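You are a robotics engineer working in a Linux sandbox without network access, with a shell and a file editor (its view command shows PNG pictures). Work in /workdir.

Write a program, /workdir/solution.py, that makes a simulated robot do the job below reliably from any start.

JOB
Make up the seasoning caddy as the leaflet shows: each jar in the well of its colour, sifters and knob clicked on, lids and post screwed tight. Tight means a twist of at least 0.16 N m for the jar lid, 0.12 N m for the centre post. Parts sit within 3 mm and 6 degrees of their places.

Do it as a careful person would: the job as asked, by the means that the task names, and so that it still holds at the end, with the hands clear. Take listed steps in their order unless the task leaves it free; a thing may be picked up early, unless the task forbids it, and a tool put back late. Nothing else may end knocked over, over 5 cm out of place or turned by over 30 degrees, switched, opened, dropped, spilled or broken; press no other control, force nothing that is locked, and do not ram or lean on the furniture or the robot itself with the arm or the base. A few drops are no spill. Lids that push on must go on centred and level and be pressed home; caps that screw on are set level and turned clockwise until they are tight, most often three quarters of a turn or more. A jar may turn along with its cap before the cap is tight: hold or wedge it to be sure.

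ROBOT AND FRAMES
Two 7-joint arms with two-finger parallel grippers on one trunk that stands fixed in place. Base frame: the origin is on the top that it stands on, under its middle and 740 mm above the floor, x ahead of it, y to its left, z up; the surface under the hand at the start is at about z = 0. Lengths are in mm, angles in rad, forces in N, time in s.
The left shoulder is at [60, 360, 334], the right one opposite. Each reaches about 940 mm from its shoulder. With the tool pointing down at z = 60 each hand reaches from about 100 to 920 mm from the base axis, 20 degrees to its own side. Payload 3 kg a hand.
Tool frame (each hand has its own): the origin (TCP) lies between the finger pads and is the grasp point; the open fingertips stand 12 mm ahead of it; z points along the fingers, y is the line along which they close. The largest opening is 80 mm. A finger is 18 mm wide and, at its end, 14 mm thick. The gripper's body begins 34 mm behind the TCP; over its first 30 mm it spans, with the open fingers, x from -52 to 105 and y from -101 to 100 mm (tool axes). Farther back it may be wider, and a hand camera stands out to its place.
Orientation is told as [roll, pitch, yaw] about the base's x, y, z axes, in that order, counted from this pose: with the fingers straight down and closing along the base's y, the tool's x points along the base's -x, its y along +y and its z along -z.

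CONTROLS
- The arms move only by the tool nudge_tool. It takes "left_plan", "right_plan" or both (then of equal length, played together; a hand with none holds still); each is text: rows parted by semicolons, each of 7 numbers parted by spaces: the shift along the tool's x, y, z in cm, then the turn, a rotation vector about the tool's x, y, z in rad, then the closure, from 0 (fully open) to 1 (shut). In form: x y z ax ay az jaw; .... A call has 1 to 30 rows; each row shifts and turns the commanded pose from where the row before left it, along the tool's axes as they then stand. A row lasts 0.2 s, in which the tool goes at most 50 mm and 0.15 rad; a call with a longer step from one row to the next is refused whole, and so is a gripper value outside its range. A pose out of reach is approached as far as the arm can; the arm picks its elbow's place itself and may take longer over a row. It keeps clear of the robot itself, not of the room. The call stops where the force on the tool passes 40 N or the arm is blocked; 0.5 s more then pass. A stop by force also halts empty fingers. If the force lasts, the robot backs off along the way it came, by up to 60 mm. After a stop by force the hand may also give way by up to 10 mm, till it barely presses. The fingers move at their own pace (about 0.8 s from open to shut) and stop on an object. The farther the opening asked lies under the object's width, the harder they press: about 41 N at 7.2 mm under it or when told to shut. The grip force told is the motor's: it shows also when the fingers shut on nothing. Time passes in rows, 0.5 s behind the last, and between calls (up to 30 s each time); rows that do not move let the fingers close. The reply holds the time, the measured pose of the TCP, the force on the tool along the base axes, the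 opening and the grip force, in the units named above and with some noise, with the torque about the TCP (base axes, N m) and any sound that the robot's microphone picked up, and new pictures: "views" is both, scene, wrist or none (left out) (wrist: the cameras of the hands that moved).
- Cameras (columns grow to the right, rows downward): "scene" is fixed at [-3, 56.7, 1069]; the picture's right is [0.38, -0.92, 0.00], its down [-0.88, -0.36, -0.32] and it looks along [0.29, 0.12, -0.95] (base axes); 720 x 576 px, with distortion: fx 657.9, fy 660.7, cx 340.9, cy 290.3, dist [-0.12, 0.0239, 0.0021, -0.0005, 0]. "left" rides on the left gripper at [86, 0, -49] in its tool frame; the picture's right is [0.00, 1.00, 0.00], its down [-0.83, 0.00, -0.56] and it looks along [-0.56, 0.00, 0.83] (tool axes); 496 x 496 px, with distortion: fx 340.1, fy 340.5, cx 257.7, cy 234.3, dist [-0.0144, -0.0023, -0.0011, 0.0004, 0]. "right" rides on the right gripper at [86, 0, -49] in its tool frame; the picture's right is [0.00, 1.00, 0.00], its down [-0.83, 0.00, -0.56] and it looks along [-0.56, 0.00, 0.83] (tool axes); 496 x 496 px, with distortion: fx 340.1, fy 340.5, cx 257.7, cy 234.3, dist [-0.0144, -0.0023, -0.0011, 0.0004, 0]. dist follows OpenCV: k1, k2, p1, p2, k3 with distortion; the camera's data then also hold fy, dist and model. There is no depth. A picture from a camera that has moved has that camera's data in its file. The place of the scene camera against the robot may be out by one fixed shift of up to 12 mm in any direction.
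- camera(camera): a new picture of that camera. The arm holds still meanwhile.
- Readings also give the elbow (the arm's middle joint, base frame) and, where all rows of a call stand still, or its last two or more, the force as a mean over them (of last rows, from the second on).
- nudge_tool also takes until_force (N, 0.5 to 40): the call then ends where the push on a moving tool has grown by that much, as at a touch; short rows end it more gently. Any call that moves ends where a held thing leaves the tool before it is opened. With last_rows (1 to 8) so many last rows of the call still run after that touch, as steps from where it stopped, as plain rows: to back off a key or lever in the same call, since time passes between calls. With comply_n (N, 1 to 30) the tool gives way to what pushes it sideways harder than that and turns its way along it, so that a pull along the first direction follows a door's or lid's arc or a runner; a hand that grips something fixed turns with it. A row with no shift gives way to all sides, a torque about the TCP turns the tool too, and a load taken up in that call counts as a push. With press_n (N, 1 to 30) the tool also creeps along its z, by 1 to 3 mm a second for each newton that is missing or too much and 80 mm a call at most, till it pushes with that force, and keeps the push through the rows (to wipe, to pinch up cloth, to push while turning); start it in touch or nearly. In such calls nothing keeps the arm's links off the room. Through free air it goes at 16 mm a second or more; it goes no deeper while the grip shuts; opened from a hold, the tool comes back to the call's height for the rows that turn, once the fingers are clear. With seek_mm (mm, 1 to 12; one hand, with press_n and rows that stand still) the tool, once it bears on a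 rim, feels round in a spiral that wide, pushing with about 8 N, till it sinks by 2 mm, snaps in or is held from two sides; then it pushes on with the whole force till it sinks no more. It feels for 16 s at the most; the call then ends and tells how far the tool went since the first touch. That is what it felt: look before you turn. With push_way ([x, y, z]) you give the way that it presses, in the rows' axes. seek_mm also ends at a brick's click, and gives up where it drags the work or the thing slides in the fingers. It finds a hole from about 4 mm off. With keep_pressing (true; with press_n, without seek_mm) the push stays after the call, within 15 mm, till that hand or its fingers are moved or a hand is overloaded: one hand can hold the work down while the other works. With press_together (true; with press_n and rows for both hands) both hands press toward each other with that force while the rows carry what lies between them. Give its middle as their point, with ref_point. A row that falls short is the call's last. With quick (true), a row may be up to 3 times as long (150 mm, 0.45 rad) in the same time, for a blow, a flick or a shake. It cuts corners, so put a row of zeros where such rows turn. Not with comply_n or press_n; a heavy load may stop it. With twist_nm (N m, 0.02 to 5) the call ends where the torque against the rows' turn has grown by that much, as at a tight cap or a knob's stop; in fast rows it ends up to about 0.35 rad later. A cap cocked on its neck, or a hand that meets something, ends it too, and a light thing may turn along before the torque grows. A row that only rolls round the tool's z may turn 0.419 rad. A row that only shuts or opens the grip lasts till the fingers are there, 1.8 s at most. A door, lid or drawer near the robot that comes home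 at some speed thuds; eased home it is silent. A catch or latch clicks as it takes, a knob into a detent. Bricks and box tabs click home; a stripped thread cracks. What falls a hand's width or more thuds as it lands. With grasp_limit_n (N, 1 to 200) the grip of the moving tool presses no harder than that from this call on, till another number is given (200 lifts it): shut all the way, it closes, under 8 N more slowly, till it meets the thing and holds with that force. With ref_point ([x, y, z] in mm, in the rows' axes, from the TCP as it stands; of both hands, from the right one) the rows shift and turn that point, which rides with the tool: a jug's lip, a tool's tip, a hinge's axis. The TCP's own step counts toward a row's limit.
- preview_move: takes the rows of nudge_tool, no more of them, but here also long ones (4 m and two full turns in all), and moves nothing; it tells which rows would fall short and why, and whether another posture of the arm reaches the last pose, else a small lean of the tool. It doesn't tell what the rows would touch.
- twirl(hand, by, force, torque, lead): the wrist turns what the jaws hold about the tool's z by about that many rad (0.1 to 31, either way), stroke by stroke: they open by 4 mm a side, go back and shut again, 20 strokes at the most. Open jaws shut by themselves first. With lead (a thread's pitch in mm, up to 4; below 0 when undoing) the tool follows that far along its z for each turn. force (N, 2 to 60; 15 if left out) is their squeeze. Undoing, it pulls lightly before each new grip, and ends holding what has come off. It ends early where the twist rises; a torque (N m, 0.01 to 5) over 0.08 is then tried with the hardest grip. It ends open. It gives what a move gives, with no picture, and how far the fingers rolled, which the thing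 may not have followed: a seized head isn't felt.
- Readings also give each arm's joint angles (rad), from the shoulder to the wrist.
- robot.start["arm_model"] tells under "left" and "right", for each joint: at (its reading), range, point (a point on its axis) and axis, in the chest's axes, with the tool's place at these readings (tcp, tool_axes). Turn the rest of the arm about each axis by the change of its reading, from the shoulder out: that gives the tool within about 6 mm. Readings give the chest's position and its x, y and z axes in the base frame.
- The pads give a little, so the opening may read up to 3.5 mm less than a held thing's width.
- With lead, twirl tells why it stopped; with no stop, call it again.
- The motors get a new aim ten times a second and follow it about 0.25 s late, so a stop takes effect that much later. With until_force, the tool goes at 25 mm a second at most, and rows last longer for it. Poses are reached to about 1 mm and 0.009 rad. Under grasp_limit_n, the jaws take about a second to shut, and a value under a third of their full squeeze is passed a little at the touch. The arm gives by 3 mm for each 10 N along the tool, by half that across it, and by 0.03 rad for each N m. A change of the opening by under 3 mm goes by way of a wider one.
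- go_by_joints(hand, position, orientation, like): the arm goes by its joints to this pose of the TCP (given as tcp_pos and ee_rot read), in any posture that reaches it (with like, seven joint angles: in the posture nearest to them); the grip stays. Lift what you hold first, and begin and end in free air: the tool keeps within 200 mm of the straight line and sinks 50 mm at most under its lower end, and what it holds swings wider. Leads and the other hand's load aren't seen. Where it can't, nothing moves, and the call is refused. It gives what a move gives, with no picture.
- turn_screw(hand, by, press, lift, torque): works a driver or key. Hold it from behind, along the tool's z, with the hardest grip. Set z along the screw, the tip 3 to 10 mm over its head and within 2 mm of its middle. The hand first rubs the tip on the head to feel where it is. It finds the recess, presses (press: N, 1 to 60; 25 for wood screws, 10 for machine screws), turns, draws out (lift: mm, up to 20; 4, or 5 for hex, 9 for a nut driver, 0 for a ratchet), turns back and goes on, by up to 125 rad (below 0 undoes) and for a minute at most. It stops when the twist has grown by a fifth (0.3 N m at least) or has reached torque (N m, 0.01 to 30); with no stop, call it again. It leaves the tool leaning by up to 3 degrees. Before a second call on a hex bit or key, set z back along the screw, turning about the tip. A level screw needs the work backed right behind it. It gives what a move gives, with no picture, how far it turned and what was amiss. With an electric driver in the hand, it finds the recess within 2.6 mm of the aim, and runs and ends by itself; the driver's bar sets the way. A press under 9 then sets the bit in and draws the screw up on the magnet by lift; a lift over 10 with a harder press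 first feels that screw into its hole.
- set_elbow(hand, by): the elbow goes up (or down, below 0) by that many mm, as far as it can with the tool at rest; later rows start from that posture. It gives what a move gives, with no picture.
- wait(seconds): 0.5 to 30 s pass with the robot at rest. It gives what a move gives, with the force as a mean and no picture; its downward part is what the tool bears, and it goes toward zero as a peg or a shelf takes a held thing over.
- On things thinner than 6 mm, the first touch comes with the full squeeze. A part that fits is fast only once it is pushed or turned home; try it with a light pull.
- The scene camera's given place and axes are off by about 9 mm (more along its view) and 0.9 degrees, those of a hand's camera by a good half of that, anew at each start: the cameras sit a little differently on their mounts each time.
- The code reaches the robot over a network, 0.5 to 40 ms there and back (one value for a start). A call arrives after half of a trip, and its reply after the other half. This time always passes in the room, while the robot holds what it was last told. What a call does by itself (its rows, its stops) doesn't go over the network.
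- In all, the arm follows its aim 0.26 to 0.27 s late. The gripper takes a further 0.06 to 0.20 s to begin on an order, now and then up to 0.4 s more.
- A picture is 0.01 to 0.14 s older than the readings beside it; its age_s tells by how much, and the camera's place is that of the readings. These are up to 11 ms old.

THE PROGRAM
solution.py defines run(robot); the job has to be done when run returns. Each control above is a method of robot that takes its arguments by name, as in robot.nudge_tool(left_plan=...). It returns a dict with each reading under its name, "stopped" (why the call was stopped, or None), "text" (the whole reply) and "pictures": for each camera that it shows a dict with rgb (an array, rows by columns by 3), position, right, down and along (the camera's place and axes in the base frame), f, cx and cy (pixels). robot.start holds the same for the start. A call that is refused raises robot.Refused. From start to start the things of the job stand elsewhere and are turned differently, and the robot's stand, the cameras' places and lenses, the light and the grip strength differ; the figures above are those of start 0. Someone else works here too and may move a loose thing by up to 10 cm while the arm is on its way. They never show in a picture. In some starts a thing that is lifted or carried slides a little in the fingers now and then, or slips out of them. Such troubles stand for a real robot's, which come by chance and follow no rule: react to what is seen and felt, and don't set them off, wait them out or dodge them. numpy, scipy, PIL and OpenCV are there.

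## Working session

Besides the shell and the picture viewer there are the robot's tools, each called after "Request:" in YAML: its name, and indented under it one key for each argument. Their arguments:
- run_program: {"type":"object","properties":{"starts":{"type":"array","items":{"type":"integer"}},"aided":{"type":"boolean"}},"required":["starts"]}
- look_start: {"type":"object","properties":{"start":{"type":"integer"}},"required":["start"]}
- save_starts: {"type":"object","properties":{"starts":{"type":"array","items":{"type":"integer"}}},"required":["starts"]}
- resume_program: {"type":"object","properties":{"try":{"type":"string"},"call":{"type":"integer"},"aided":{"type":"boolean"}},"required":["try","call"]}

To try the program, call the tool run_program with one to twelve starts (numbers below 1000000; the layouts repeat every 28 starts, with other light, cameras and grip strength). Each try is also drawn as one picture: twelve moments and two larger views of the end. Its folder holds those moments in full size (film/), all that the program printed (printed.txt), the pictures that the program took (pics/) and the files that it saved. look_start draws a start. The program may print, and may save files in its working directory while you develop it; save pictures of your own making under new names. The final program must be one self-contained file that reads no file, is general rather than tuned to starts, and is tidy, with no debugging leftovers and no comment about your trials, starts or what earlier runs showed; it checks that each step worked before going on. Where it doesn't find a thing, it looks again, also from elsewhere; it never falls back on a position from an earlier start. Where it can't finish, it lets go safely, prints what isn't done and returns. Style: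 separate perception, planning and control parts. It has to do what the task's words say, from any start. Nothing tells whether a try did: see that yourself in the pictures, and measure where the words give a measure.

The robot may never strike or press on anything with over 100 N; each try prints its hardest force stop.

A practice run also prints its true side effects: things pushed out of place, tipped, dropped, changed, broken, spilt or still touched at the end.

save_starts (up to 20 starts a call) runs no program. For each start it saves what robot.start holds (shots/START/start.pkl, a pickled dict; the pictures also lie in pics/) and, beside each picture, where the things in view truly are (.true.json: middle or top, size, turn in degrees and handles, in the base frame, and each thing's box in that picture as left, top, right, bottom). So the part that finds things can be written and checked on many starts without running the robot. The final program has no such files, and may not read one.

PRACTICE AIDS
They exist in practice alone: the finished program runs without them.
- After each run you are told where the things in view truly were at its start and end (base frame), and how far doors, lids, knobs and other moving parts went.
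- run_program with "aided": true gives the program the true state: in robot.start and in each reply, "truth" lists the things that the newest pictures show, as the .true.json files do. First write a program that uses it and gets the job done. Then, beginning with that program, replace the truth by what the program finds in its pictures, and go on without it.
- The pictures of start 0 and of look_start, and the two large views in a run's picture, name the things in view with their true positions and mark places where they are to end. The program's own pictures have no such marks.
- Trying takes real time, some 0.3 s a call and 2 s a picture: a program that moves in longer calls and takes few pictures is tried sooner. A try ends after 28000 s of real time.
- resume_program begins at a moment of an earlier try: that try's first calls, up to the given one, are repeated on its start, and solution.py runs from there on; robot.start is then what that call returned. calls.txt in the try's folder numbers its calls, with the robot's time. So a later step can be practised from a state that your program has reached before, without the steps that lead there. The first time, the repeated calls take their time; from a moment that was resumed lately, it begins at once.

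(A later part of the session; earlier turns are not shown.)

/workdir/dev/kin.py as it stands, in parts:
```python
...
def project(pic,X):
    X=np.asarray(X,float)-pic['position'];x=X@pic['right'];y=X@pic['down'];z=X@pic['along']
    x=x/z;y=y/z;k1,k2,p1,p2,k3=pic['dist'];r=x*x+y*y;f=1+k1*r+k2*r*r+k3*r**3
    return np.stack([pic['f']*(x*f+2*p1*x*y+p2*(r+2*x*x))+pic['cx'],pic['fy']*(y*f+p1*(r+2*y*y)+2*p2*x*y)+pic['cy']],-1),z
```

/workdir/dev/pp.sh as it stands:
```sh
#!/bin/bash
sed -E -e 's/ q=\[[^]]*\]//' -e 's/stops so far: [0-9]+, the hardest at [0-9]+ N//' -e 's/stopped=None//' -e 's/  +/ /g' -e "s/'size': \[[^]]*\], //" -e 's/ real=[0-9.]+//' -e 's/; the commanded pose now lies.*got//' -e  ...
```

Request:
run_program:
  starts: [1,9,19,17]
  aided: true

```text
start 1: the program ran to its end; ended at 92 s after 48 calls; force stops 1, the hardest at 40 N; side effects: none; picture: runs/010_start1/film.png
truly, at the start (base frame, mm): caddy base middle [310.0, 510.0, 20.0], turned -90.0 degrees; paprika jar middle [65.0, 784.0, 48.0], turned 139.0 degrees; turmeric jar middle [500.0, 960.0, 48.0], turned 163.0 degrees; oregano jar middle [252.0, 772.0, 56.0], turned -137.0 degrees; garlic jar middle [90.0, 686.0, 48.0], turned 85.0 degrees; pepper jar middle [213.0, 899.0, 56.0], turned 102.0 degrees; sifter middle [134.0, 524.0, 5.0], turned -81.0 degrees; jar lid middle [223.0, 0.0, 11.0], turned -177.0 degrees; sifter middle [305.0, 47.0, 10.0], turned 131.0 degrees; jar lid middle [209.0, 103.0, 19.0], turned -5.0 degrees; sifter middle [350.0, 116.0, 13.0], turned 69.0 degrees; jar lid middle [433.0, 123.0, 15.0], turned -54.0 degrees; sifter middle [375.0, 357.0, 13.0], turned -90.0 degrees; jar lid middle [115.0, 223.0, 11.0], turned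 73.0 degrees; jar lid middle [243.0, 324.0, 19.0], turned -148.0 degrees; centre post middle [232.0, 664.0, 77.0], turned -174.0 degrees
truly, at the end (base frame, mm): caddy base middle [310.0, 510.0, 20.0], turned -90.0 degrees; paprika jar middle [65.0, 784.0, 48.0], turned 139.0 degrees; turmeric jar middle [500.0, 960.0, 48.0], turned 163.0 degrees; oregano jar middle [252.0, 772.0, 56.0], turned -137.0 degrees; garlic jar middle [90.0, 686.0, 48.0], turned 85.0 degrees; pepper jar middle [213.0, 899.0, 56.0], turned 102.0 degrees; sifter middle [134.0, 524.0, 5.0], turned -81.0 degrees; jar lid middle [223.0, 0.0, 11.0], turned -177.0 degrees; sifter middle [305.0, 47.0, 10.0], turned 131.0 degrees; jar lid middle [209.0, 103.0, 19.0], turned -5.0 degrees; sifter middle [350.0, 116.0, 13.0], turned 69.0 degrees; jar lid middle [433.0, 123.0, 15.0], turned -54.0 degrees; sifter middle [375.0, 357.0, 13.0], turned -90.0 degrees; jar lid middle [115.0, 223.0, 11.0], turned 73.0 degrees; jar lid middle [243.0, 324.0, 19.0], turned -148.0 degrees; centre post middle [232.0, 664.0, 77.0], turned -174.0 degrees
..................................................................................................
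...................................................................................................
...................................................................................................
...................................................................................................
...................................................................................................
...................................................................................................
...................................................................................................
...................................................................................................
...................................................................................................
...................................................................................................
...................................................................................................
...................................................................................................
...................................................................................................
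...................................................................................................
...................................................................................................
...................................................................................................
...................................................................................................
...................................................................................................
...................................................................................................
...................................................................................................
...................................................................................................
...................................................................................................
...................................................................................................
...................................................................................................
...................................................................................................

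start 9: the program ran to its end; ended at 87 s after 67 calls; force stops 0; side effects: none; picture: runs/010_start9/film.png
truly, at the start (base frame, mm): caddy base middle [310.0, 210.0, 20.0], turned -90.0 degrees; paprika jar middle [401.0, 469.0, 56.0], turned 71.0 degrees; turmeric jar middle [318.0, 614.0, 56.0], turned 123.0 degrees; oregano jar middle [106.0, 121.0, 48.0], turned -100.0 degrees; garlic jar middle [266.0, 712.0, 48.0], turned -43.0 degrees; pepper jar middle [326.0, 514.0, 56.0], turned -179.0 degrees; sifter middle [286.0, -289.0, 5.0], turned -112.0 degrees; jar lid middle [568.0, -52.0, 11.0], turned -50.0 degrees; sifter middle [325.0, -20.0, 13.0], turned 136.0 degrees; jar lid middle [265.0, -193.0, 19.0], turned 174.0 degrees; sifter middle [416.0, 27.0, 13.0], turned -91.0 degrees; jar lid middle [300.0, -113.0, 19.0], turned -71.0 degrees; sifter middle [67.0, -121.0, 5.0], turned -74.0 degrees; jar lid middle [218.0, 7.0, 19.0], turned -115.0 degrees; sifter middle [68.0, -187.0, 5.0], turned 74.0 degrees; jar lid middle [362.0, -234.0, 19.0], turned -14.0 degrees
truly, at the end (base frame, mm): caddy base middle [310.0, 210.0, 20.0], turned -90.0 degrees; paprika jar middle [401.0, 469.0, 56.0], turned 71.0 degrees; turmeric jar middle [318.0, 614.0, 56.0], turned 123.0 degrees; oregano jar middle [106.0, 121.0, 48.0], turned -100.0 degrees; garlic jar middle [266.0, 712.0, 48.0], turned -43.0 degrees; pepper jar middle [326.0, 514.0, 56.0], turned -179.0 degrees; sifter middle [286.0, -289.0, 5.0], turned -112.0 degrees; jar lid middle [568.0, -52.0, 11.0], turned -50.0 degrees; sifter middle [325.0, -20.0, 13.0], turned 136.0 degrees; jar lid middle [265.0, -193.0, 19.0], turned 174.0 degrees; sifter middle [416.0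, 27.0, 13.0], turned -91.0 degrees; jar lid middle [300.0, -113.0, 19.0], turned -71.0 degrees; sifter middle [67.0, -121.0, 5.0], turned -74.0 degrees; jar lid middle [218.0, 7.0, 19.0], turned -115.0 degrees; sifter middle [68.0, -187.0, 5.0], turned 74.0 degrees; jar lid middle [362.0, -234.0, 19.0], turned -14.0 degrees
..................................................................................................
...................................................................................................
...................................................................................................
...................................................................................................
...................................................................................................
...................................................................................................
...................................................................................................
...................................................................................................
...................................................................................................
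...................................................................................................
...................................................................................................
...................................................................................................
...................................................................................................
...................................................................................................
...................................................................................................
...................................................................................................
...................................................................................................
...................................................................................................
...................................................................................................
...................................................................................................
...................................................................................................
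...................................................................................................
...................................................................................................
...................................................................................................
...................................................................................................

start 19: the program ran to its end; ended at 127 s after 76 calls; force stops 0; side effects: none; picture: runs/010_start19/film.png
truly, at the start (base frame, mm): caddy base middle [310.0, 10.0, 20.0], turned -90.0 degrees; paprika jar middle [256.0, 213.0, 56.0], turned 61.0 degrees; turmeric jar middle [111.0, 231.0, 48.0], turned -95.0 degrees; oregano jar middle [475.0, 332.0, 22.0], turned -57.0 degrees; garlic jar middle [241.0, 422.0, 56.0], turned -36.0 degrees; sifter middle [118.0, 53.0, 5.0], turned 106.0 degrees; jar lid middle [345.0, -225.0, 19.0], turned -88.0 degrees; sifter middle [50.0, -211.0, 5.0], turned 174.0 degrees; jar lid middle [405.0, -368.0, 19.0], turned -118.0 degrees; sifter middle [521.0, -217.0, 5.0], turned -115.0 degrees; jar lid middle [118.0, -207.0, 11.0], turned -63.0 degrees; sifter middle [236.0, -181.0, 13.0], turned 86.0 degrees; jar lid middle [422.0, -222.0, 18.0], turned -176.0 degrees; sifter middle [414.0, -500.0, 5.0], turned -98.0 degrees; jar lid middle [277.0, -336.0, 19.0], turned 159.0 degrees; centre post middle [220.0, 297.0, 77.0], turned -150.0 degrees
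truly, at the end (base frame, mm): caddy base middle [310.0, 10.0, 20.0], turned -90.0 degrees; turmeric jar middle [111.0, 231.0, 48.0], turned -95.0 degrees; oregano jar middle [475.0, 332.0, 22.0], turned -57.0 degrees; garlic jar middle [241.0, 422.0, 56.0], turned -36.0 degrees; sifter middle [118.0, 53.0, 5.0], turned 106.0 degrees; jar lid middle [238.0, 10.0, 39.0], turned -180.0 degrees; sifter middle [50.0, -211.0, 5.0], turned 174.0 degrees; jar lid middle [405.0, -368.0, 19.0], turned -118.0 degrees; sifter middle [521.0, -217.0, 5.0], turned -115.0 degrees; jar lid middle [118.0, -207.0, 11.0], turned -63.0 degrees; sifter middle [237.0, 10.0, 15.0], turned 86.0 degrees; jar lid middle [422.0, -222.0, 18.0], turned -176.0 degrees; sifter middle [414.0, -500.0, 5.0], turned -98.0 degrees; jar lid middle [277.0, -336.0, 19.0], turned 159.0 degrees; carrying knob middle [127.0, 133.0, 15.0], turned 4.0 degrees; seasoning caddy leaflet middle [569.0, 94.0, 133.0], turned -90.0 degrees
..................................................................................................
...................................................................................................
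...................................................................................................
...................................................................................................
...................................................................................................
...................................................................................................
...................................................................................................
...................................................................................................
...................................................................................................
...................................................................................................
...................................................................................................
...................................................................................................
...................................................................................................
...................................................................................................
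...................................................................................................
...................................................................................................
...................................................................................................
...................................................................................................
...................................................................................................
...................................................................................................
...................................................................................................
...................................................................................................
...................................................................................................
...................................................................................................
...................................................................................................

start 17: the program ran to its end; ended at 112 s after 64 calls; force stops 0; side effects: none; picture: runs/010_start17/film.png
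truly, at the start (base frame, mm): caddy base middle [313.0, 208.0, 20.0], turned -90.0 degrees; paprika jar middle [529.0, 495.0, 48.0], turned 99.0 degrees; garlic jar middle [375.0, 391.0, 56.0], turned 108.0 degrees; pepper jar middle [209.0, 740.0, 48.0], turned 135.0 degrees; sifter middle [282.0, 16.0, 13.0], turned -6.0 degrees; jar lid middle [377.0, -188.0, 19.0], turned -72.0 degrees; sifter middle [416.0, -35.0, 13.0], turned 154.0 degrees; jar lid middle [226.0, -205.0, 19.0], turned -115.0 degrees; sifter middle [134.0, 89.0, 5.0], turned 169.0 degrees; jar lid middle [232.0, -53.0, 19.0], turned -66.0 degrees; sifter middle [230.0, -295.0, 5.0], turned 167.0 degrees; jar lid middle [76.0, -87.0, 11.0], turned -51.0 degrees; sifter middle [517.0, -47.0, 5.0], turned 170.0 degrees; jar lid middle [457.0, -146.0, 11.0], turned -37.0 degrees; centre post middle [347.0, 515.0, 77.0], turned -4.0 degrees; carrying knob middle [306.0, 579.0, 23.0], turned 173.0 degrees
truly, at the end (base frame, mm): caddy base middle [313.0, 208.0, 20.0], turned -95.0 degrees; paprika jar middle [529.0, 495.0, 48.0], turned 99.0 degrees; turmeric jar middle [173.0, 631.0, 52.0], turned 53.0 degrees; garlic jar middle [375.0, 391.0, 56.0], turned 108.0 degrees; pepper jar middle [209.0, 740.0, 48.0], turned 135.0 degrees; sifter middle [282.0, 16.0, 13.0], turned -6.0 degrees; jar lid middle [377.0, -188.0, 19.0], turned -72.0 degrees; sifter middle [416.0, -35.0, 13.0], turned 154.0 degrees; jar lid middle [226.0, -205.0, 19.0], turned -115.0 degrees; sifter middle [134.0, 89.0, 5.0], turned 169.0 degrees; jar lid middle [232.0, -53.0, 19.0], turned -66.0 degrees; sifter middle [230.0, -295.0, 5.0], turned 167.0 degrees; jar lid middle [76.0, -87.0, 11.0], turned -51.0 degrees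; sifter middle [517.0, -47.0, 5.0], turned 170.0 degrees; jar lid middle [457.0, -146.0, 11.0], turned -37.0 degrees; centre post middle [313.0, 208.0, 98.0], turned 63.0 degrees
..................................................................................................
...................................................................................................
...................................................................................................
...................................................................................................
...................................................................................................
...................................................................................................
...................................................................................................
...................................................................................................
...................................................................................................
...................................................................................................
...................................................................................................
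...................................................................................................
...................................................................................................
...................................................................................................
...................................................................................................
...................................................................................................
...................................................................................................
...................................................................................................
...................................................................................................
...................................................................................................
...................................................................................................
...................................................................................................
...................................................................................................
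...................................................................................................
...................................................................................................
```

```bash
cd /workdir; sed -i 's/grep -v .^\\.\$./grep -v "^\\.\\.*$"/' dev/pp.sh; grep -E ">>|REFUSED|passed|40" runs/010_start1/printed.txt | grep -E ">>|REFUSED|stopped=stopped.*40 N" | cut -c1-250; echo; dev/pp.sh runs/010_start9/printed.txt | grep -v goto | sed -E 's/ p=.* err=/ /; s/ F=.*//' | tr '\n' ';' ; echo; echo; dev/pp.sh runs/010_start17/printed.txt | grep -v -E "goto|\[grip|\[move" | cut -c1-250; python - <<'E'
import pickle
for s in (17,):
  L=pickle.load(open(f'runs/010_start{s}/log.pkl','rb'))
  for t,n,k,r in L:
    if 'left_mean force' in r and t in('down','creep'):print(t,r['left_tcp_pos'],r['left_mean force'],r['left_torque'],r.get('heard'))
E
```

```text
  >> tip n [-0.267 -0.002  0.964] x 785.5 F [-4.99, 0.03, -0.23] T [0.03, 0.02, -0.16]
  >> m55 n [-0.817 -0.001  0.577] x 783.3 F [-9.26, -1.89, -1.41] T [0.05, -0.61, 0.05]
  >> m70 n [-0.932 -0.001  0.362] x 767.7 F [-14.54, -1.44, -2.08] T [0.04, -0.82, 0.01]
  >> m84 n [-0.993  0.     0.117] x 753.5 F [-13.22, -2.1, -0.7] T [0.02, -0.63, 0.02]
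  >> m67 n [-0.918 -0.001  0.397] x 770.3 F [-8.2, -1.22, -2.43] T [0.04, -0.41, 0.04]
  >> diag n [-0.809 -0.439  0.391] x 760.9 F [-1.53, 0.43, -0.12] T [-0.01, -0.09, -0.1]
[t] t=65.1 real=4.3 left p=[740.9 399.5 469.5] e=[-0.602 -0.002  1.571] err=[-19.1  -0.5  -0.5] [ 0.002 -0.002  0.001] F=[-1.2, -0.5, -0.2] T=[-0.01, -0.13, 0.03] op=79.9 gf=0.0 q=[-0.141  0.068  0.082  1.852  0.049  0.623  1.477] stopped=stopped in 
  >> side n [ 0.002 -0.817  0.576] x 742.1 F [-6.91, -0.41, -1.77] T [0.03, -0.57, 0.02]
[t] t=80.7 real=2.6 left p=[778.7 400.4 469.9] e=[-0.002  0.899  3.136] err=[-11.3   0.4  -0.1] [-0.     0.001 -0.003] F=[0.0, -0.3, -0.1] T=[-0.01, -0.03, -0.01] op=79.9 gf=0.1 q=[ 0.044  0.138 -0.089  1.913  0.229  0.199 -3.386] stopped=stopped in 
  >> cam38 n [ 0.611 -0.     0.792] x 780.3 F [-5.62, -0.57, -2.44] T [0.01, -0.56, 0.06]
[t] t=89.7 real=3.4 left p=[726.1 399.9 469.8] e=[ 0.     0.4   -3.142] err=[-13.9  -0.1  -0.2] [-0.001  0.     0.001] F=[-0.7, 0.2, 0.0] T=[0.02, -0.01, -0.03] op=79.9 gf=0.1 q=[-0.075  0.099  0.009  1.719  0.031  0.925 -3.22 ] stopped=stopped in ro
  >> cam67 n [0.918 0.001 0.396] x 727.1 F [-4.74, -0.27, -1.83] T [0.06, -0.35, -0.06]

[small] t=5.4 [ 0.449 0.164 -0.281];[small] t=6.2 [-0.11 -0.129 -0.023];[small] t=7.0 [-0.508 -0.094 0.207];[small] t=7.8 [ 0.231 0.247 -0.283];[smooth] t=10.1 [-0.5 0.7 0.6];[smooth] t=13.3 [ 0.2 1.3 -0.7];[smooth] t=16.4 [-0.4 -0.2 0.3];[smooth] t=20.8 [-0.1 0. 0.3];[desc0] t=22.9 [ 0. -0.3 0.2];[desc0] t=24.2 [ 0.2 -0.2 0.2];[desc0] t=25.5 [-0.2 0. -0.5];[desc1] t=27.3 [-0.2 -0.1 0.3];[desc1] t=28.2 [0.2 0. 0.3];[desc1] t=29.2 [-1. -0.2 -0.6];[desc2] t=32.1 [-0.4 -0.2 0.5];[desc2] t=34.2 [ 0.4 0.4 -0.1];[desc2] t=36.4 [ 0.5 0.5 -0.8];[tiny] t=37.1 [ 1.025 -0.281 0.346];[tiny] t=37.9 [ 0.757 -0.137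 0.462];[tiny] t=38.6 [-0.254 0.121 0.691];[tiny] t=39.4 [-0.221 -0.014 0.239];[tiny] t=40.1 [-0.024 0.692 0.983];[hold] t=41.7 [-0.024 0.592 0.983];[hold] t=43.2 [-0.024 0.592 0.983];[hold] t=44.7 [-0.024 0.592 0.983];[small] t=47.8 [-0.257 -0.085 0.06 ];[small] t=48.6 [ 0.119 -0.482 -0.282];[small] t=49.4 [ 0.118 -0.029 0.089];[small] t=50.2 [ 0.408 -0.041 0.032];[smooth] t=52.6 [0.3 0. 0.8];[smooth] t=55.6 [-0.4 -0.5 -0.1];[smooth] t=58.7 [-0.4 -0.5 -0.3];[smooth] t=63.0 [-0.4 -0.6 0.3];[desc0] t=65.1 [0.2 0.8 0. ];[desc0] t=66.4 [0.3 0. 0.7];[desc0] t=67.8 [-0.4 -0.1 0.7];[desc1] t=69.5 [-0.4 -0.6 -0.1];[desc1] t=70.4 [ 0.1 -0.5 -0.8];[desc1] t=71.4 [-0.3 0.1 -0.7];[desc2] t=74.3 [ 0. -0.6 -1. ];[desc2] t=76.4 [ 0.1 -0.4 0.2];[desc2] t=78.6 [ 0.1 -0.6 -0.4];[tiny] t=79.3 [ 0.407 -0.441 0.386];[tiny] t=80.1 [ 0.161 -0.322 0.222];[tiny] t=80.8 [-0.425 -0.58 0.461];[tiny] t=81.5 [-0.527 0.005 0.004];[tiny] t=82.3 [-0.419 0.609 0.648];[hold] t=83.8 [-0.319 0.709 0.548];[hold] t=85.4 [-0.319 0.709 0.548];[hold] t=86.9 [-0.319 0.709 0.548];;

[down] t=17.9 p=[313.2 208.2 143.2] e=[ 0. -0.004 0.801] err=[ 0.2 0.2 10.2] F=[1.0, 0.3, 0.2] T=[0.02, -0.01, 0.0] op=21.2 gf=41.7 stopped=stopped in row 9 (left hand): the force on the tool changed by as much as was asked
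[stroke] t=23.5 p=[312.4 208.7 142.6] e=[ 0. -0.002 -1.599] err=[-0.6 0.7 -0.027] F=[-1.3, 1.9, -3.4] T=[0.02, -0.08, -0.03] op=21.2 gf=42.1 
[stroke] t=33.4 p=[312.9 208.7 144.4] e=[ 0. 0. -1.6] err=[-0.1 0.7 0.073] F=[-0.5, 0.3, -0.1] T=[-0.01, 0.01, -0.04] op=21.2 gf=42.4 
[stroke] t=43.5 p=[312.7 207.2 143.9] e=[-0.002 0. -1.599] err=[-0.3 -0.8 0.273] F=[-0.5, 0.8, 0.2] T=[0.0, 0.06, -0.01] op=20.8 gf=41.8 
[stroke] t=52.9 p=[312.6 208.1 144.9] e=[-0.002 0.002 -1.604] err=[-0.4 0.1 0.073] F=[-1.8, 2.9, 0.8] T=[-0.06, 0.0, 0.06] op=21.0 gf=42.8 
[stroke] t=62.3 p=[313.8 208.4 143.9] e=[ 0. 0. -1.6] err=[0.8 0.4 0.373] F=[0.0, 4.0, 2.7] T=[0.05, 0.02, -0.01] op=21.0 gf=42.1 
 TRUTH {'name': 'centre post', 'centre': [313.0, 208.0, 98.0], 'yaw': 74.0, 'tilt': 0, 'foot_top_z': [29.0, 166.0]}
[creep] t=67.8 p=[313.3 207.6 142.7] e=[0. 0.005 0.759] err=[ 0.3 -0.4 -1.1] F=[-0.1, -0.5, 3.3] T=[0.04, 0.02, 0.02] op=21.3 gf=42.7 
[creep] t=68.9 p=[313.2 207.8 142.7] e=[0. 0.005 0.716] err=[ 0.2 -0.2 -1.1] F=[1.1, -3.5, -0.1] T=[0.04, 0.0, 0.01] op=21.3 gf=41.9 
[creep] t=70.0 p=[313.2 207.8 142.7] e=[0. 0.005 0.681] err=[ 0.2 -0.2 -1.1] F=[0.5, -3.0, 2.5] T=[0.01, 0.02, 0.02] op=21.3 gf=41.7 
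[creep] t=71.2 p=[313.1 207.8 142.7] e=[-0.002 0.005 0.637] err=[ 0.1 -0.2 -1.1] F=[1.5, -3.7, 0.9] T=[0.01, -0.01, -0.01] op=21.3 gf=42.0 
[creep] t=72.3 p=[313.1 207.8 142.7] e=[0. 0.005 0.597] err=[ 0.1 -0.2 -1.1] F=[0.4, 0.3, -0.5] T=[0.02, -0.01, 0.02] op=21.3 gf=42.1 
 TRUTH {'name': 'caddy base', 'centre': [313.0, 208.0, 20.0], 'yaw': -95.0, 'tilt': 0, 'foot_top_z': [0.0, 40.0]}
[down] t=97.5 p=[312.9 208. 189.1] e=[ 0. -0.002 -0.499] err=[-0.1 0. 1.1] F=[0.2, -0.7, 0.5] T=[0.03, 0.02, -0.02] op=37.0 gf=41.9 
[down] t=98.9 p=[313.3 208.4 186.1] e=[ 0. -0.002 -0.499] err=[0.3 0.4 0.1] F=[-0.2, -0.6, -0.1] T=[0.02, -0.03, 0.0] op=37.0 gf=41.8 
[down] t=100.2 p=[313.2 208.4 183.9] e=[ 0. -0.002 -0.499] err=[ 0.2 0.4 -0.1] F=[0.6, 0.1, -0.5] T=[-0.01, 0.02, 0.01] op=37.0 gf=42.4 
[down] t=101.6 p=[313.1 207.3 181.5] e=[ 0. -0.002 -0.499] err=[ 0.1 -0.7 -0.5] F=[0.2, 0.0, -0.1] T=[-0.04, 0.04, -0.01] op=37.0 gf=41.9 
[down] t=102.9 p=[313.1 207.4 179.8] e=[ 0. -0.002 -0.499] err=[ 0.1 -0.6 -0.2] F=[0.5, 0.5, 0.2] T=[0.0, 0.01, 0.02] op=37.0 gf=42.4 
[down] t=104.2 p=[313.1 207.5 178.3] e=[ 0. -0.002 -0.499] err=[ 0.1 -0.5 0.3] F=[-0.3, -0.5, 0.2] T=[0.01, -0.01, 0.0] op=37.0 gf=42.0 
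[down] t=105.6 p=[313. 207.6 176.2] e=[ 0. -0.002 -0.499] err=[ 0. -0.4 0.2] F=[-1.2, 0.6, -1.1] T=[-0.01, -0.03, -0.03] op=37.0 gf=41.9 
[down] t=106.9 p=[313.5 207.6 174.4] e=[ 0.002 -0.002 -0.499] err=[ 0.5 -0.4 0.4] F=[-0.6, 0.8, 3.5] T=[-0.01, 0.01, 0.01] op=37.0 gf=42.0 
[down] t=108.3 p=[313.3 207.8 173.2] e=[ 0.002 0. -0.499] err=[ 0.3 -0.2 1.2] F=[-1.5, 1.8, 4.3] T=[0.05, 0.01, -0.02] op=37.0 gf=42.2 heard: snap
 TRUTH {'name': 'carrying knob', 'centre': [313.0, 208.0, 169.0], 'yaw': 116.0, 'tilt': 0, 'foot_top_z': [154.0, 184.0]}
[pull] t=109.8 p=[313.1 207.9 173.2] e=[ 0. -0.002 -0.499] err=[-0.2 0.1 -5. ] F=[-1.2, -0.4, 0.3] T=[-0.02, -0.02, 0.0] op=37.0 gf=42.2 stopped=stopped in row 5 (left hand): the force on the tool changed by as much as was asked
 TRUTH {'name': 'carrying knob', 'centre': [313.0, 208.0, 169.0], 'yaw': 116.0, 'tilt': 0, 'foot_top_z': [155.0, 184.0]}
 TRUTH {'name': 'centre post', 'centre': [313.0, 208.0, 98.0], 'yaw': 63.0, 'tilt': 0, 'foot_top_z': [29.0, 166.0]}
 TRUTH {'name': 'caddy base', 'centre': [313.0, 208.0, 20.0], 'yaw': -95.0, 'tilt': 0, 'foot_top_z': [0.0, 40.0]}

creep [313.3, 207.6, 142.7] [-1.09, -0.48, 4.08] [0.04, 0.02, 0.02] None
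creep [313.2, 207.8, 142.7] [0.57, -3.26, 1.04] [0.04, 0.0, 0.01] None
creep [313.2, 207.8, 142.7] [0.53, -3.33, 2.56] [0.01, 0.02, 0.02] None
creep [313.1, 207.8, 142.7] [1.62, -3.46, -0.27] [0.01, -0.01, -0.01] None
creep [313.1, 207.8, 142.7] [0.41, -1.03, 0.02] [0.02, -0.01, 0.02] None
down [312.9, 208.0, 189.1] [0.03, -0.05, -0.15] [0.03, 0.02, -0.02] None
down [313.3, 208.4, 186.1] [-0.15, 0.13, -0.12] [0.02, -0.03, 0.0] None
down [313.2, 208.4, 183.9] [-0.04, -0.27, -0.03] [-0.01, 0.02, 0.01] None
down [313.1, 207.3, 181.5] [0.35, 0.09, 0.05] [-0.04, 0.04, -0.01] None
down [313.1, 207.4, 179.8] [0.31, 0.18, -0.26] [0.0, 0.01, 0.02] None
down [313.1, 207.5, 178.3] [-0.14, 0.47, 0.02] [0.01, -0.01, 0.0] None
down [313.0, 207.6, 176.2] [-0.06, 0.09, -0.2] [-0.01, -0.03, -0.03] None
down [313.5, 207.6, 174.4] [-0.48, 0.13, 3.01] [-0.01, 0.01, 0.01] None
down [313.3, 207.8, 173.2] [-1.25, 1.03, 3.39] [0.05, 0.01, -0.02] snap
```

```bash
cd /workdir; dev/pp.sh runs/010_start19/printed.txt | cut -c1-220 | head -14
```

```text
[goto] t=2.6 p=[ 299.6 -559.7 399.6] e=[-0.003 0. -0.498] err=[-0.4 0.3 -0.4] F=[-0.1, -0.3, -0.3] T=[0.03, 0.01, -0.01] op=79.9 gf=0.0 
[goto] t=4.3 p=[255.5 212.8 300.3] e=[ 0.002 -0.002 -0.506] err=[-0.5 -0.2 0.3] F=[-0.3, 0.1, 0.2] T=[0.01, 0.02, 0.0] op=80.1 gf=0.0 
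[grip] t=5.2 p=[255.6 212.8 300.3] e=[ 0.002 -0.002 -0.506] err=[-0.4 -0.2 0.3] F=[-0.4, -0.3, 0.5] T=[-0.01, 0.03, -0.01] op=62.0 gf=0.0 
[move] t=6.8 p=[254.2 210.9 197.2] e=[ 0.002 0. -0.506] err=[ -1.8 -2.1 119.2] F=[0.0, 0.2, 0.6] T=[0.02, 0.01, -0.01] op=62.0 gf=0.0 left hand out of reach, approached as far as the arm can: row 3 (row 3: joint 2, 4 at 
[grip] t=10.4 p=[259. 208.4 166.8] e=[ 0.005 0.021 -0.506] err=[ 0. 0. -0.1] F=[-0.3, -0.7, 0.0] T=[-0.01, -0.03, 0.01] op=0.0 gf=28.1 
[move] t=11.3 p=[257.1 211.4 233.8] e=[ 0.005 0.017 -0.505] err=[-1.9 3. -3.1] F=[-0.5, 0.2, 0.3] T=[0.0, -0.02, -0.02] op=0.0 gf=28.3 
[goto] t=14.8 p=[237.2 10.4 139.9] e=[ 0.002 0.004 -1.576] err=[-0.4 0.1 -0.1] F=[0.0, 0.2, 0.2] T=[-0.01, -0.01, -0.03] op=0.0 gf=27.8 
[goto] t=15.8 p=[237.7 10.7 106.3] e=[ 0.002 0.004 -1.572] err=[0.1 0.4 0.3] F=[-0.1, 0.7, -0.1] T=[-0.01, -0.01, 0.02] op=0.0 gf=27.8 
[down] t=17.9 p=[238.7 9.9 70.1] e=[ 0. 0.003 -1.574] err=[ 1.1 -0.4 -0.9] F=[-0.6, 0.6, -1.0] T=[0.01, -0.01, 0.02] op=0.0 gf=28.0 
[grip] t=19.2 p=[238.7 10. 70.1] e=[ 0.002 0.002 -1.574] err=[ 1.1 -0.3 -0.9] F=[0.3, -1.1, 0.5] T=[-0.01, -0.01, -0.02] op=57.7 gf=0.1 
[move] t=20.4 p=[239.3 10.8 162.2] e=[ 0.002 0. -1.574] err=[1.7 0.5 1.2] F=[0.0, 0.1, 0.1] T=[0.01, -0.02, -0.03] op=57.7 gf=0.0 
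[goto] t=22.1 p=[ 235.9 -181.7 150.2] e=[-0.002 0.005 -1.197] err=[-0.1 -0.7 0.2] F=[-0.2, -0.8, -0.1] T=[0.0, -0.04, 0.0] op=57.7 gf=0.0 
[goto] t=23.2 p=[ 235.9 -180.8 25.7] e=[-0.002 0.004 -1.199] err=[-0.1 0.2 -0.3] F=[0.8, 0.2, 0.4] T=[-0.03, -0.04, 0.0] op=57.7 gf=0.0 
[touch] t=24.8 p=[ 236.1 -180.9 20.3] e=[-0.002 0.002 -1.199] err=[0.1 0.1 4.3] F=[-0.8, 0.6, 0.8] T=[0.01, -0.04, 0.0] op=57.7 gf=0.1 stopped=stopped in row 5 (left hand): the force on the tool changed by as much as was
```

```bash
cd /workdir; cat > dev/t4.py <<'E'
import sys;sys.path.insert(0,'/workdir/dev')
from kin import *
import pickle,cv2
ims=[]
for s in [1,5,18,10,6,13]:
    d=pickle.load(open(f'shots/{s}/start.pkl','rb'));pic=d['pictures']['scene'];im=pic['rgb'][:,:,::-1].copy()
    def L(a,b,col):
        u=project(pic,np.linspace(a,b,12))[0];cv2.polylines(im,[u.astype(np.int32)],False,col,1)
    L([0,0,0],[0,0,700],(0,0,255))
    for z in range(0,701,100):L([-50,0,z],[50,0,z],(0,255,0));L([0,-50,z],[0,50,z],(255,255,0))
    for y in(-360,360):
        for r in(75,100):
            a=np.linspace(0,6.3,30);u=project(pic,np.c_[60+r*np.cos(a),y+r*np.sin(a),0*a])[0];cv2.polylines(im,[u.astype(np.int32)],False,(0,255,255),1)
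    ims.append(im)
cv2.imwrite('dev/m.jpg',cv2.resize(np.vstack([np.hstack(ims[:3]),np.hstack(ims[3:])]),None,fx=.9,fy=.9))
E
python dev/t4.py
```

```text
(no output)
```

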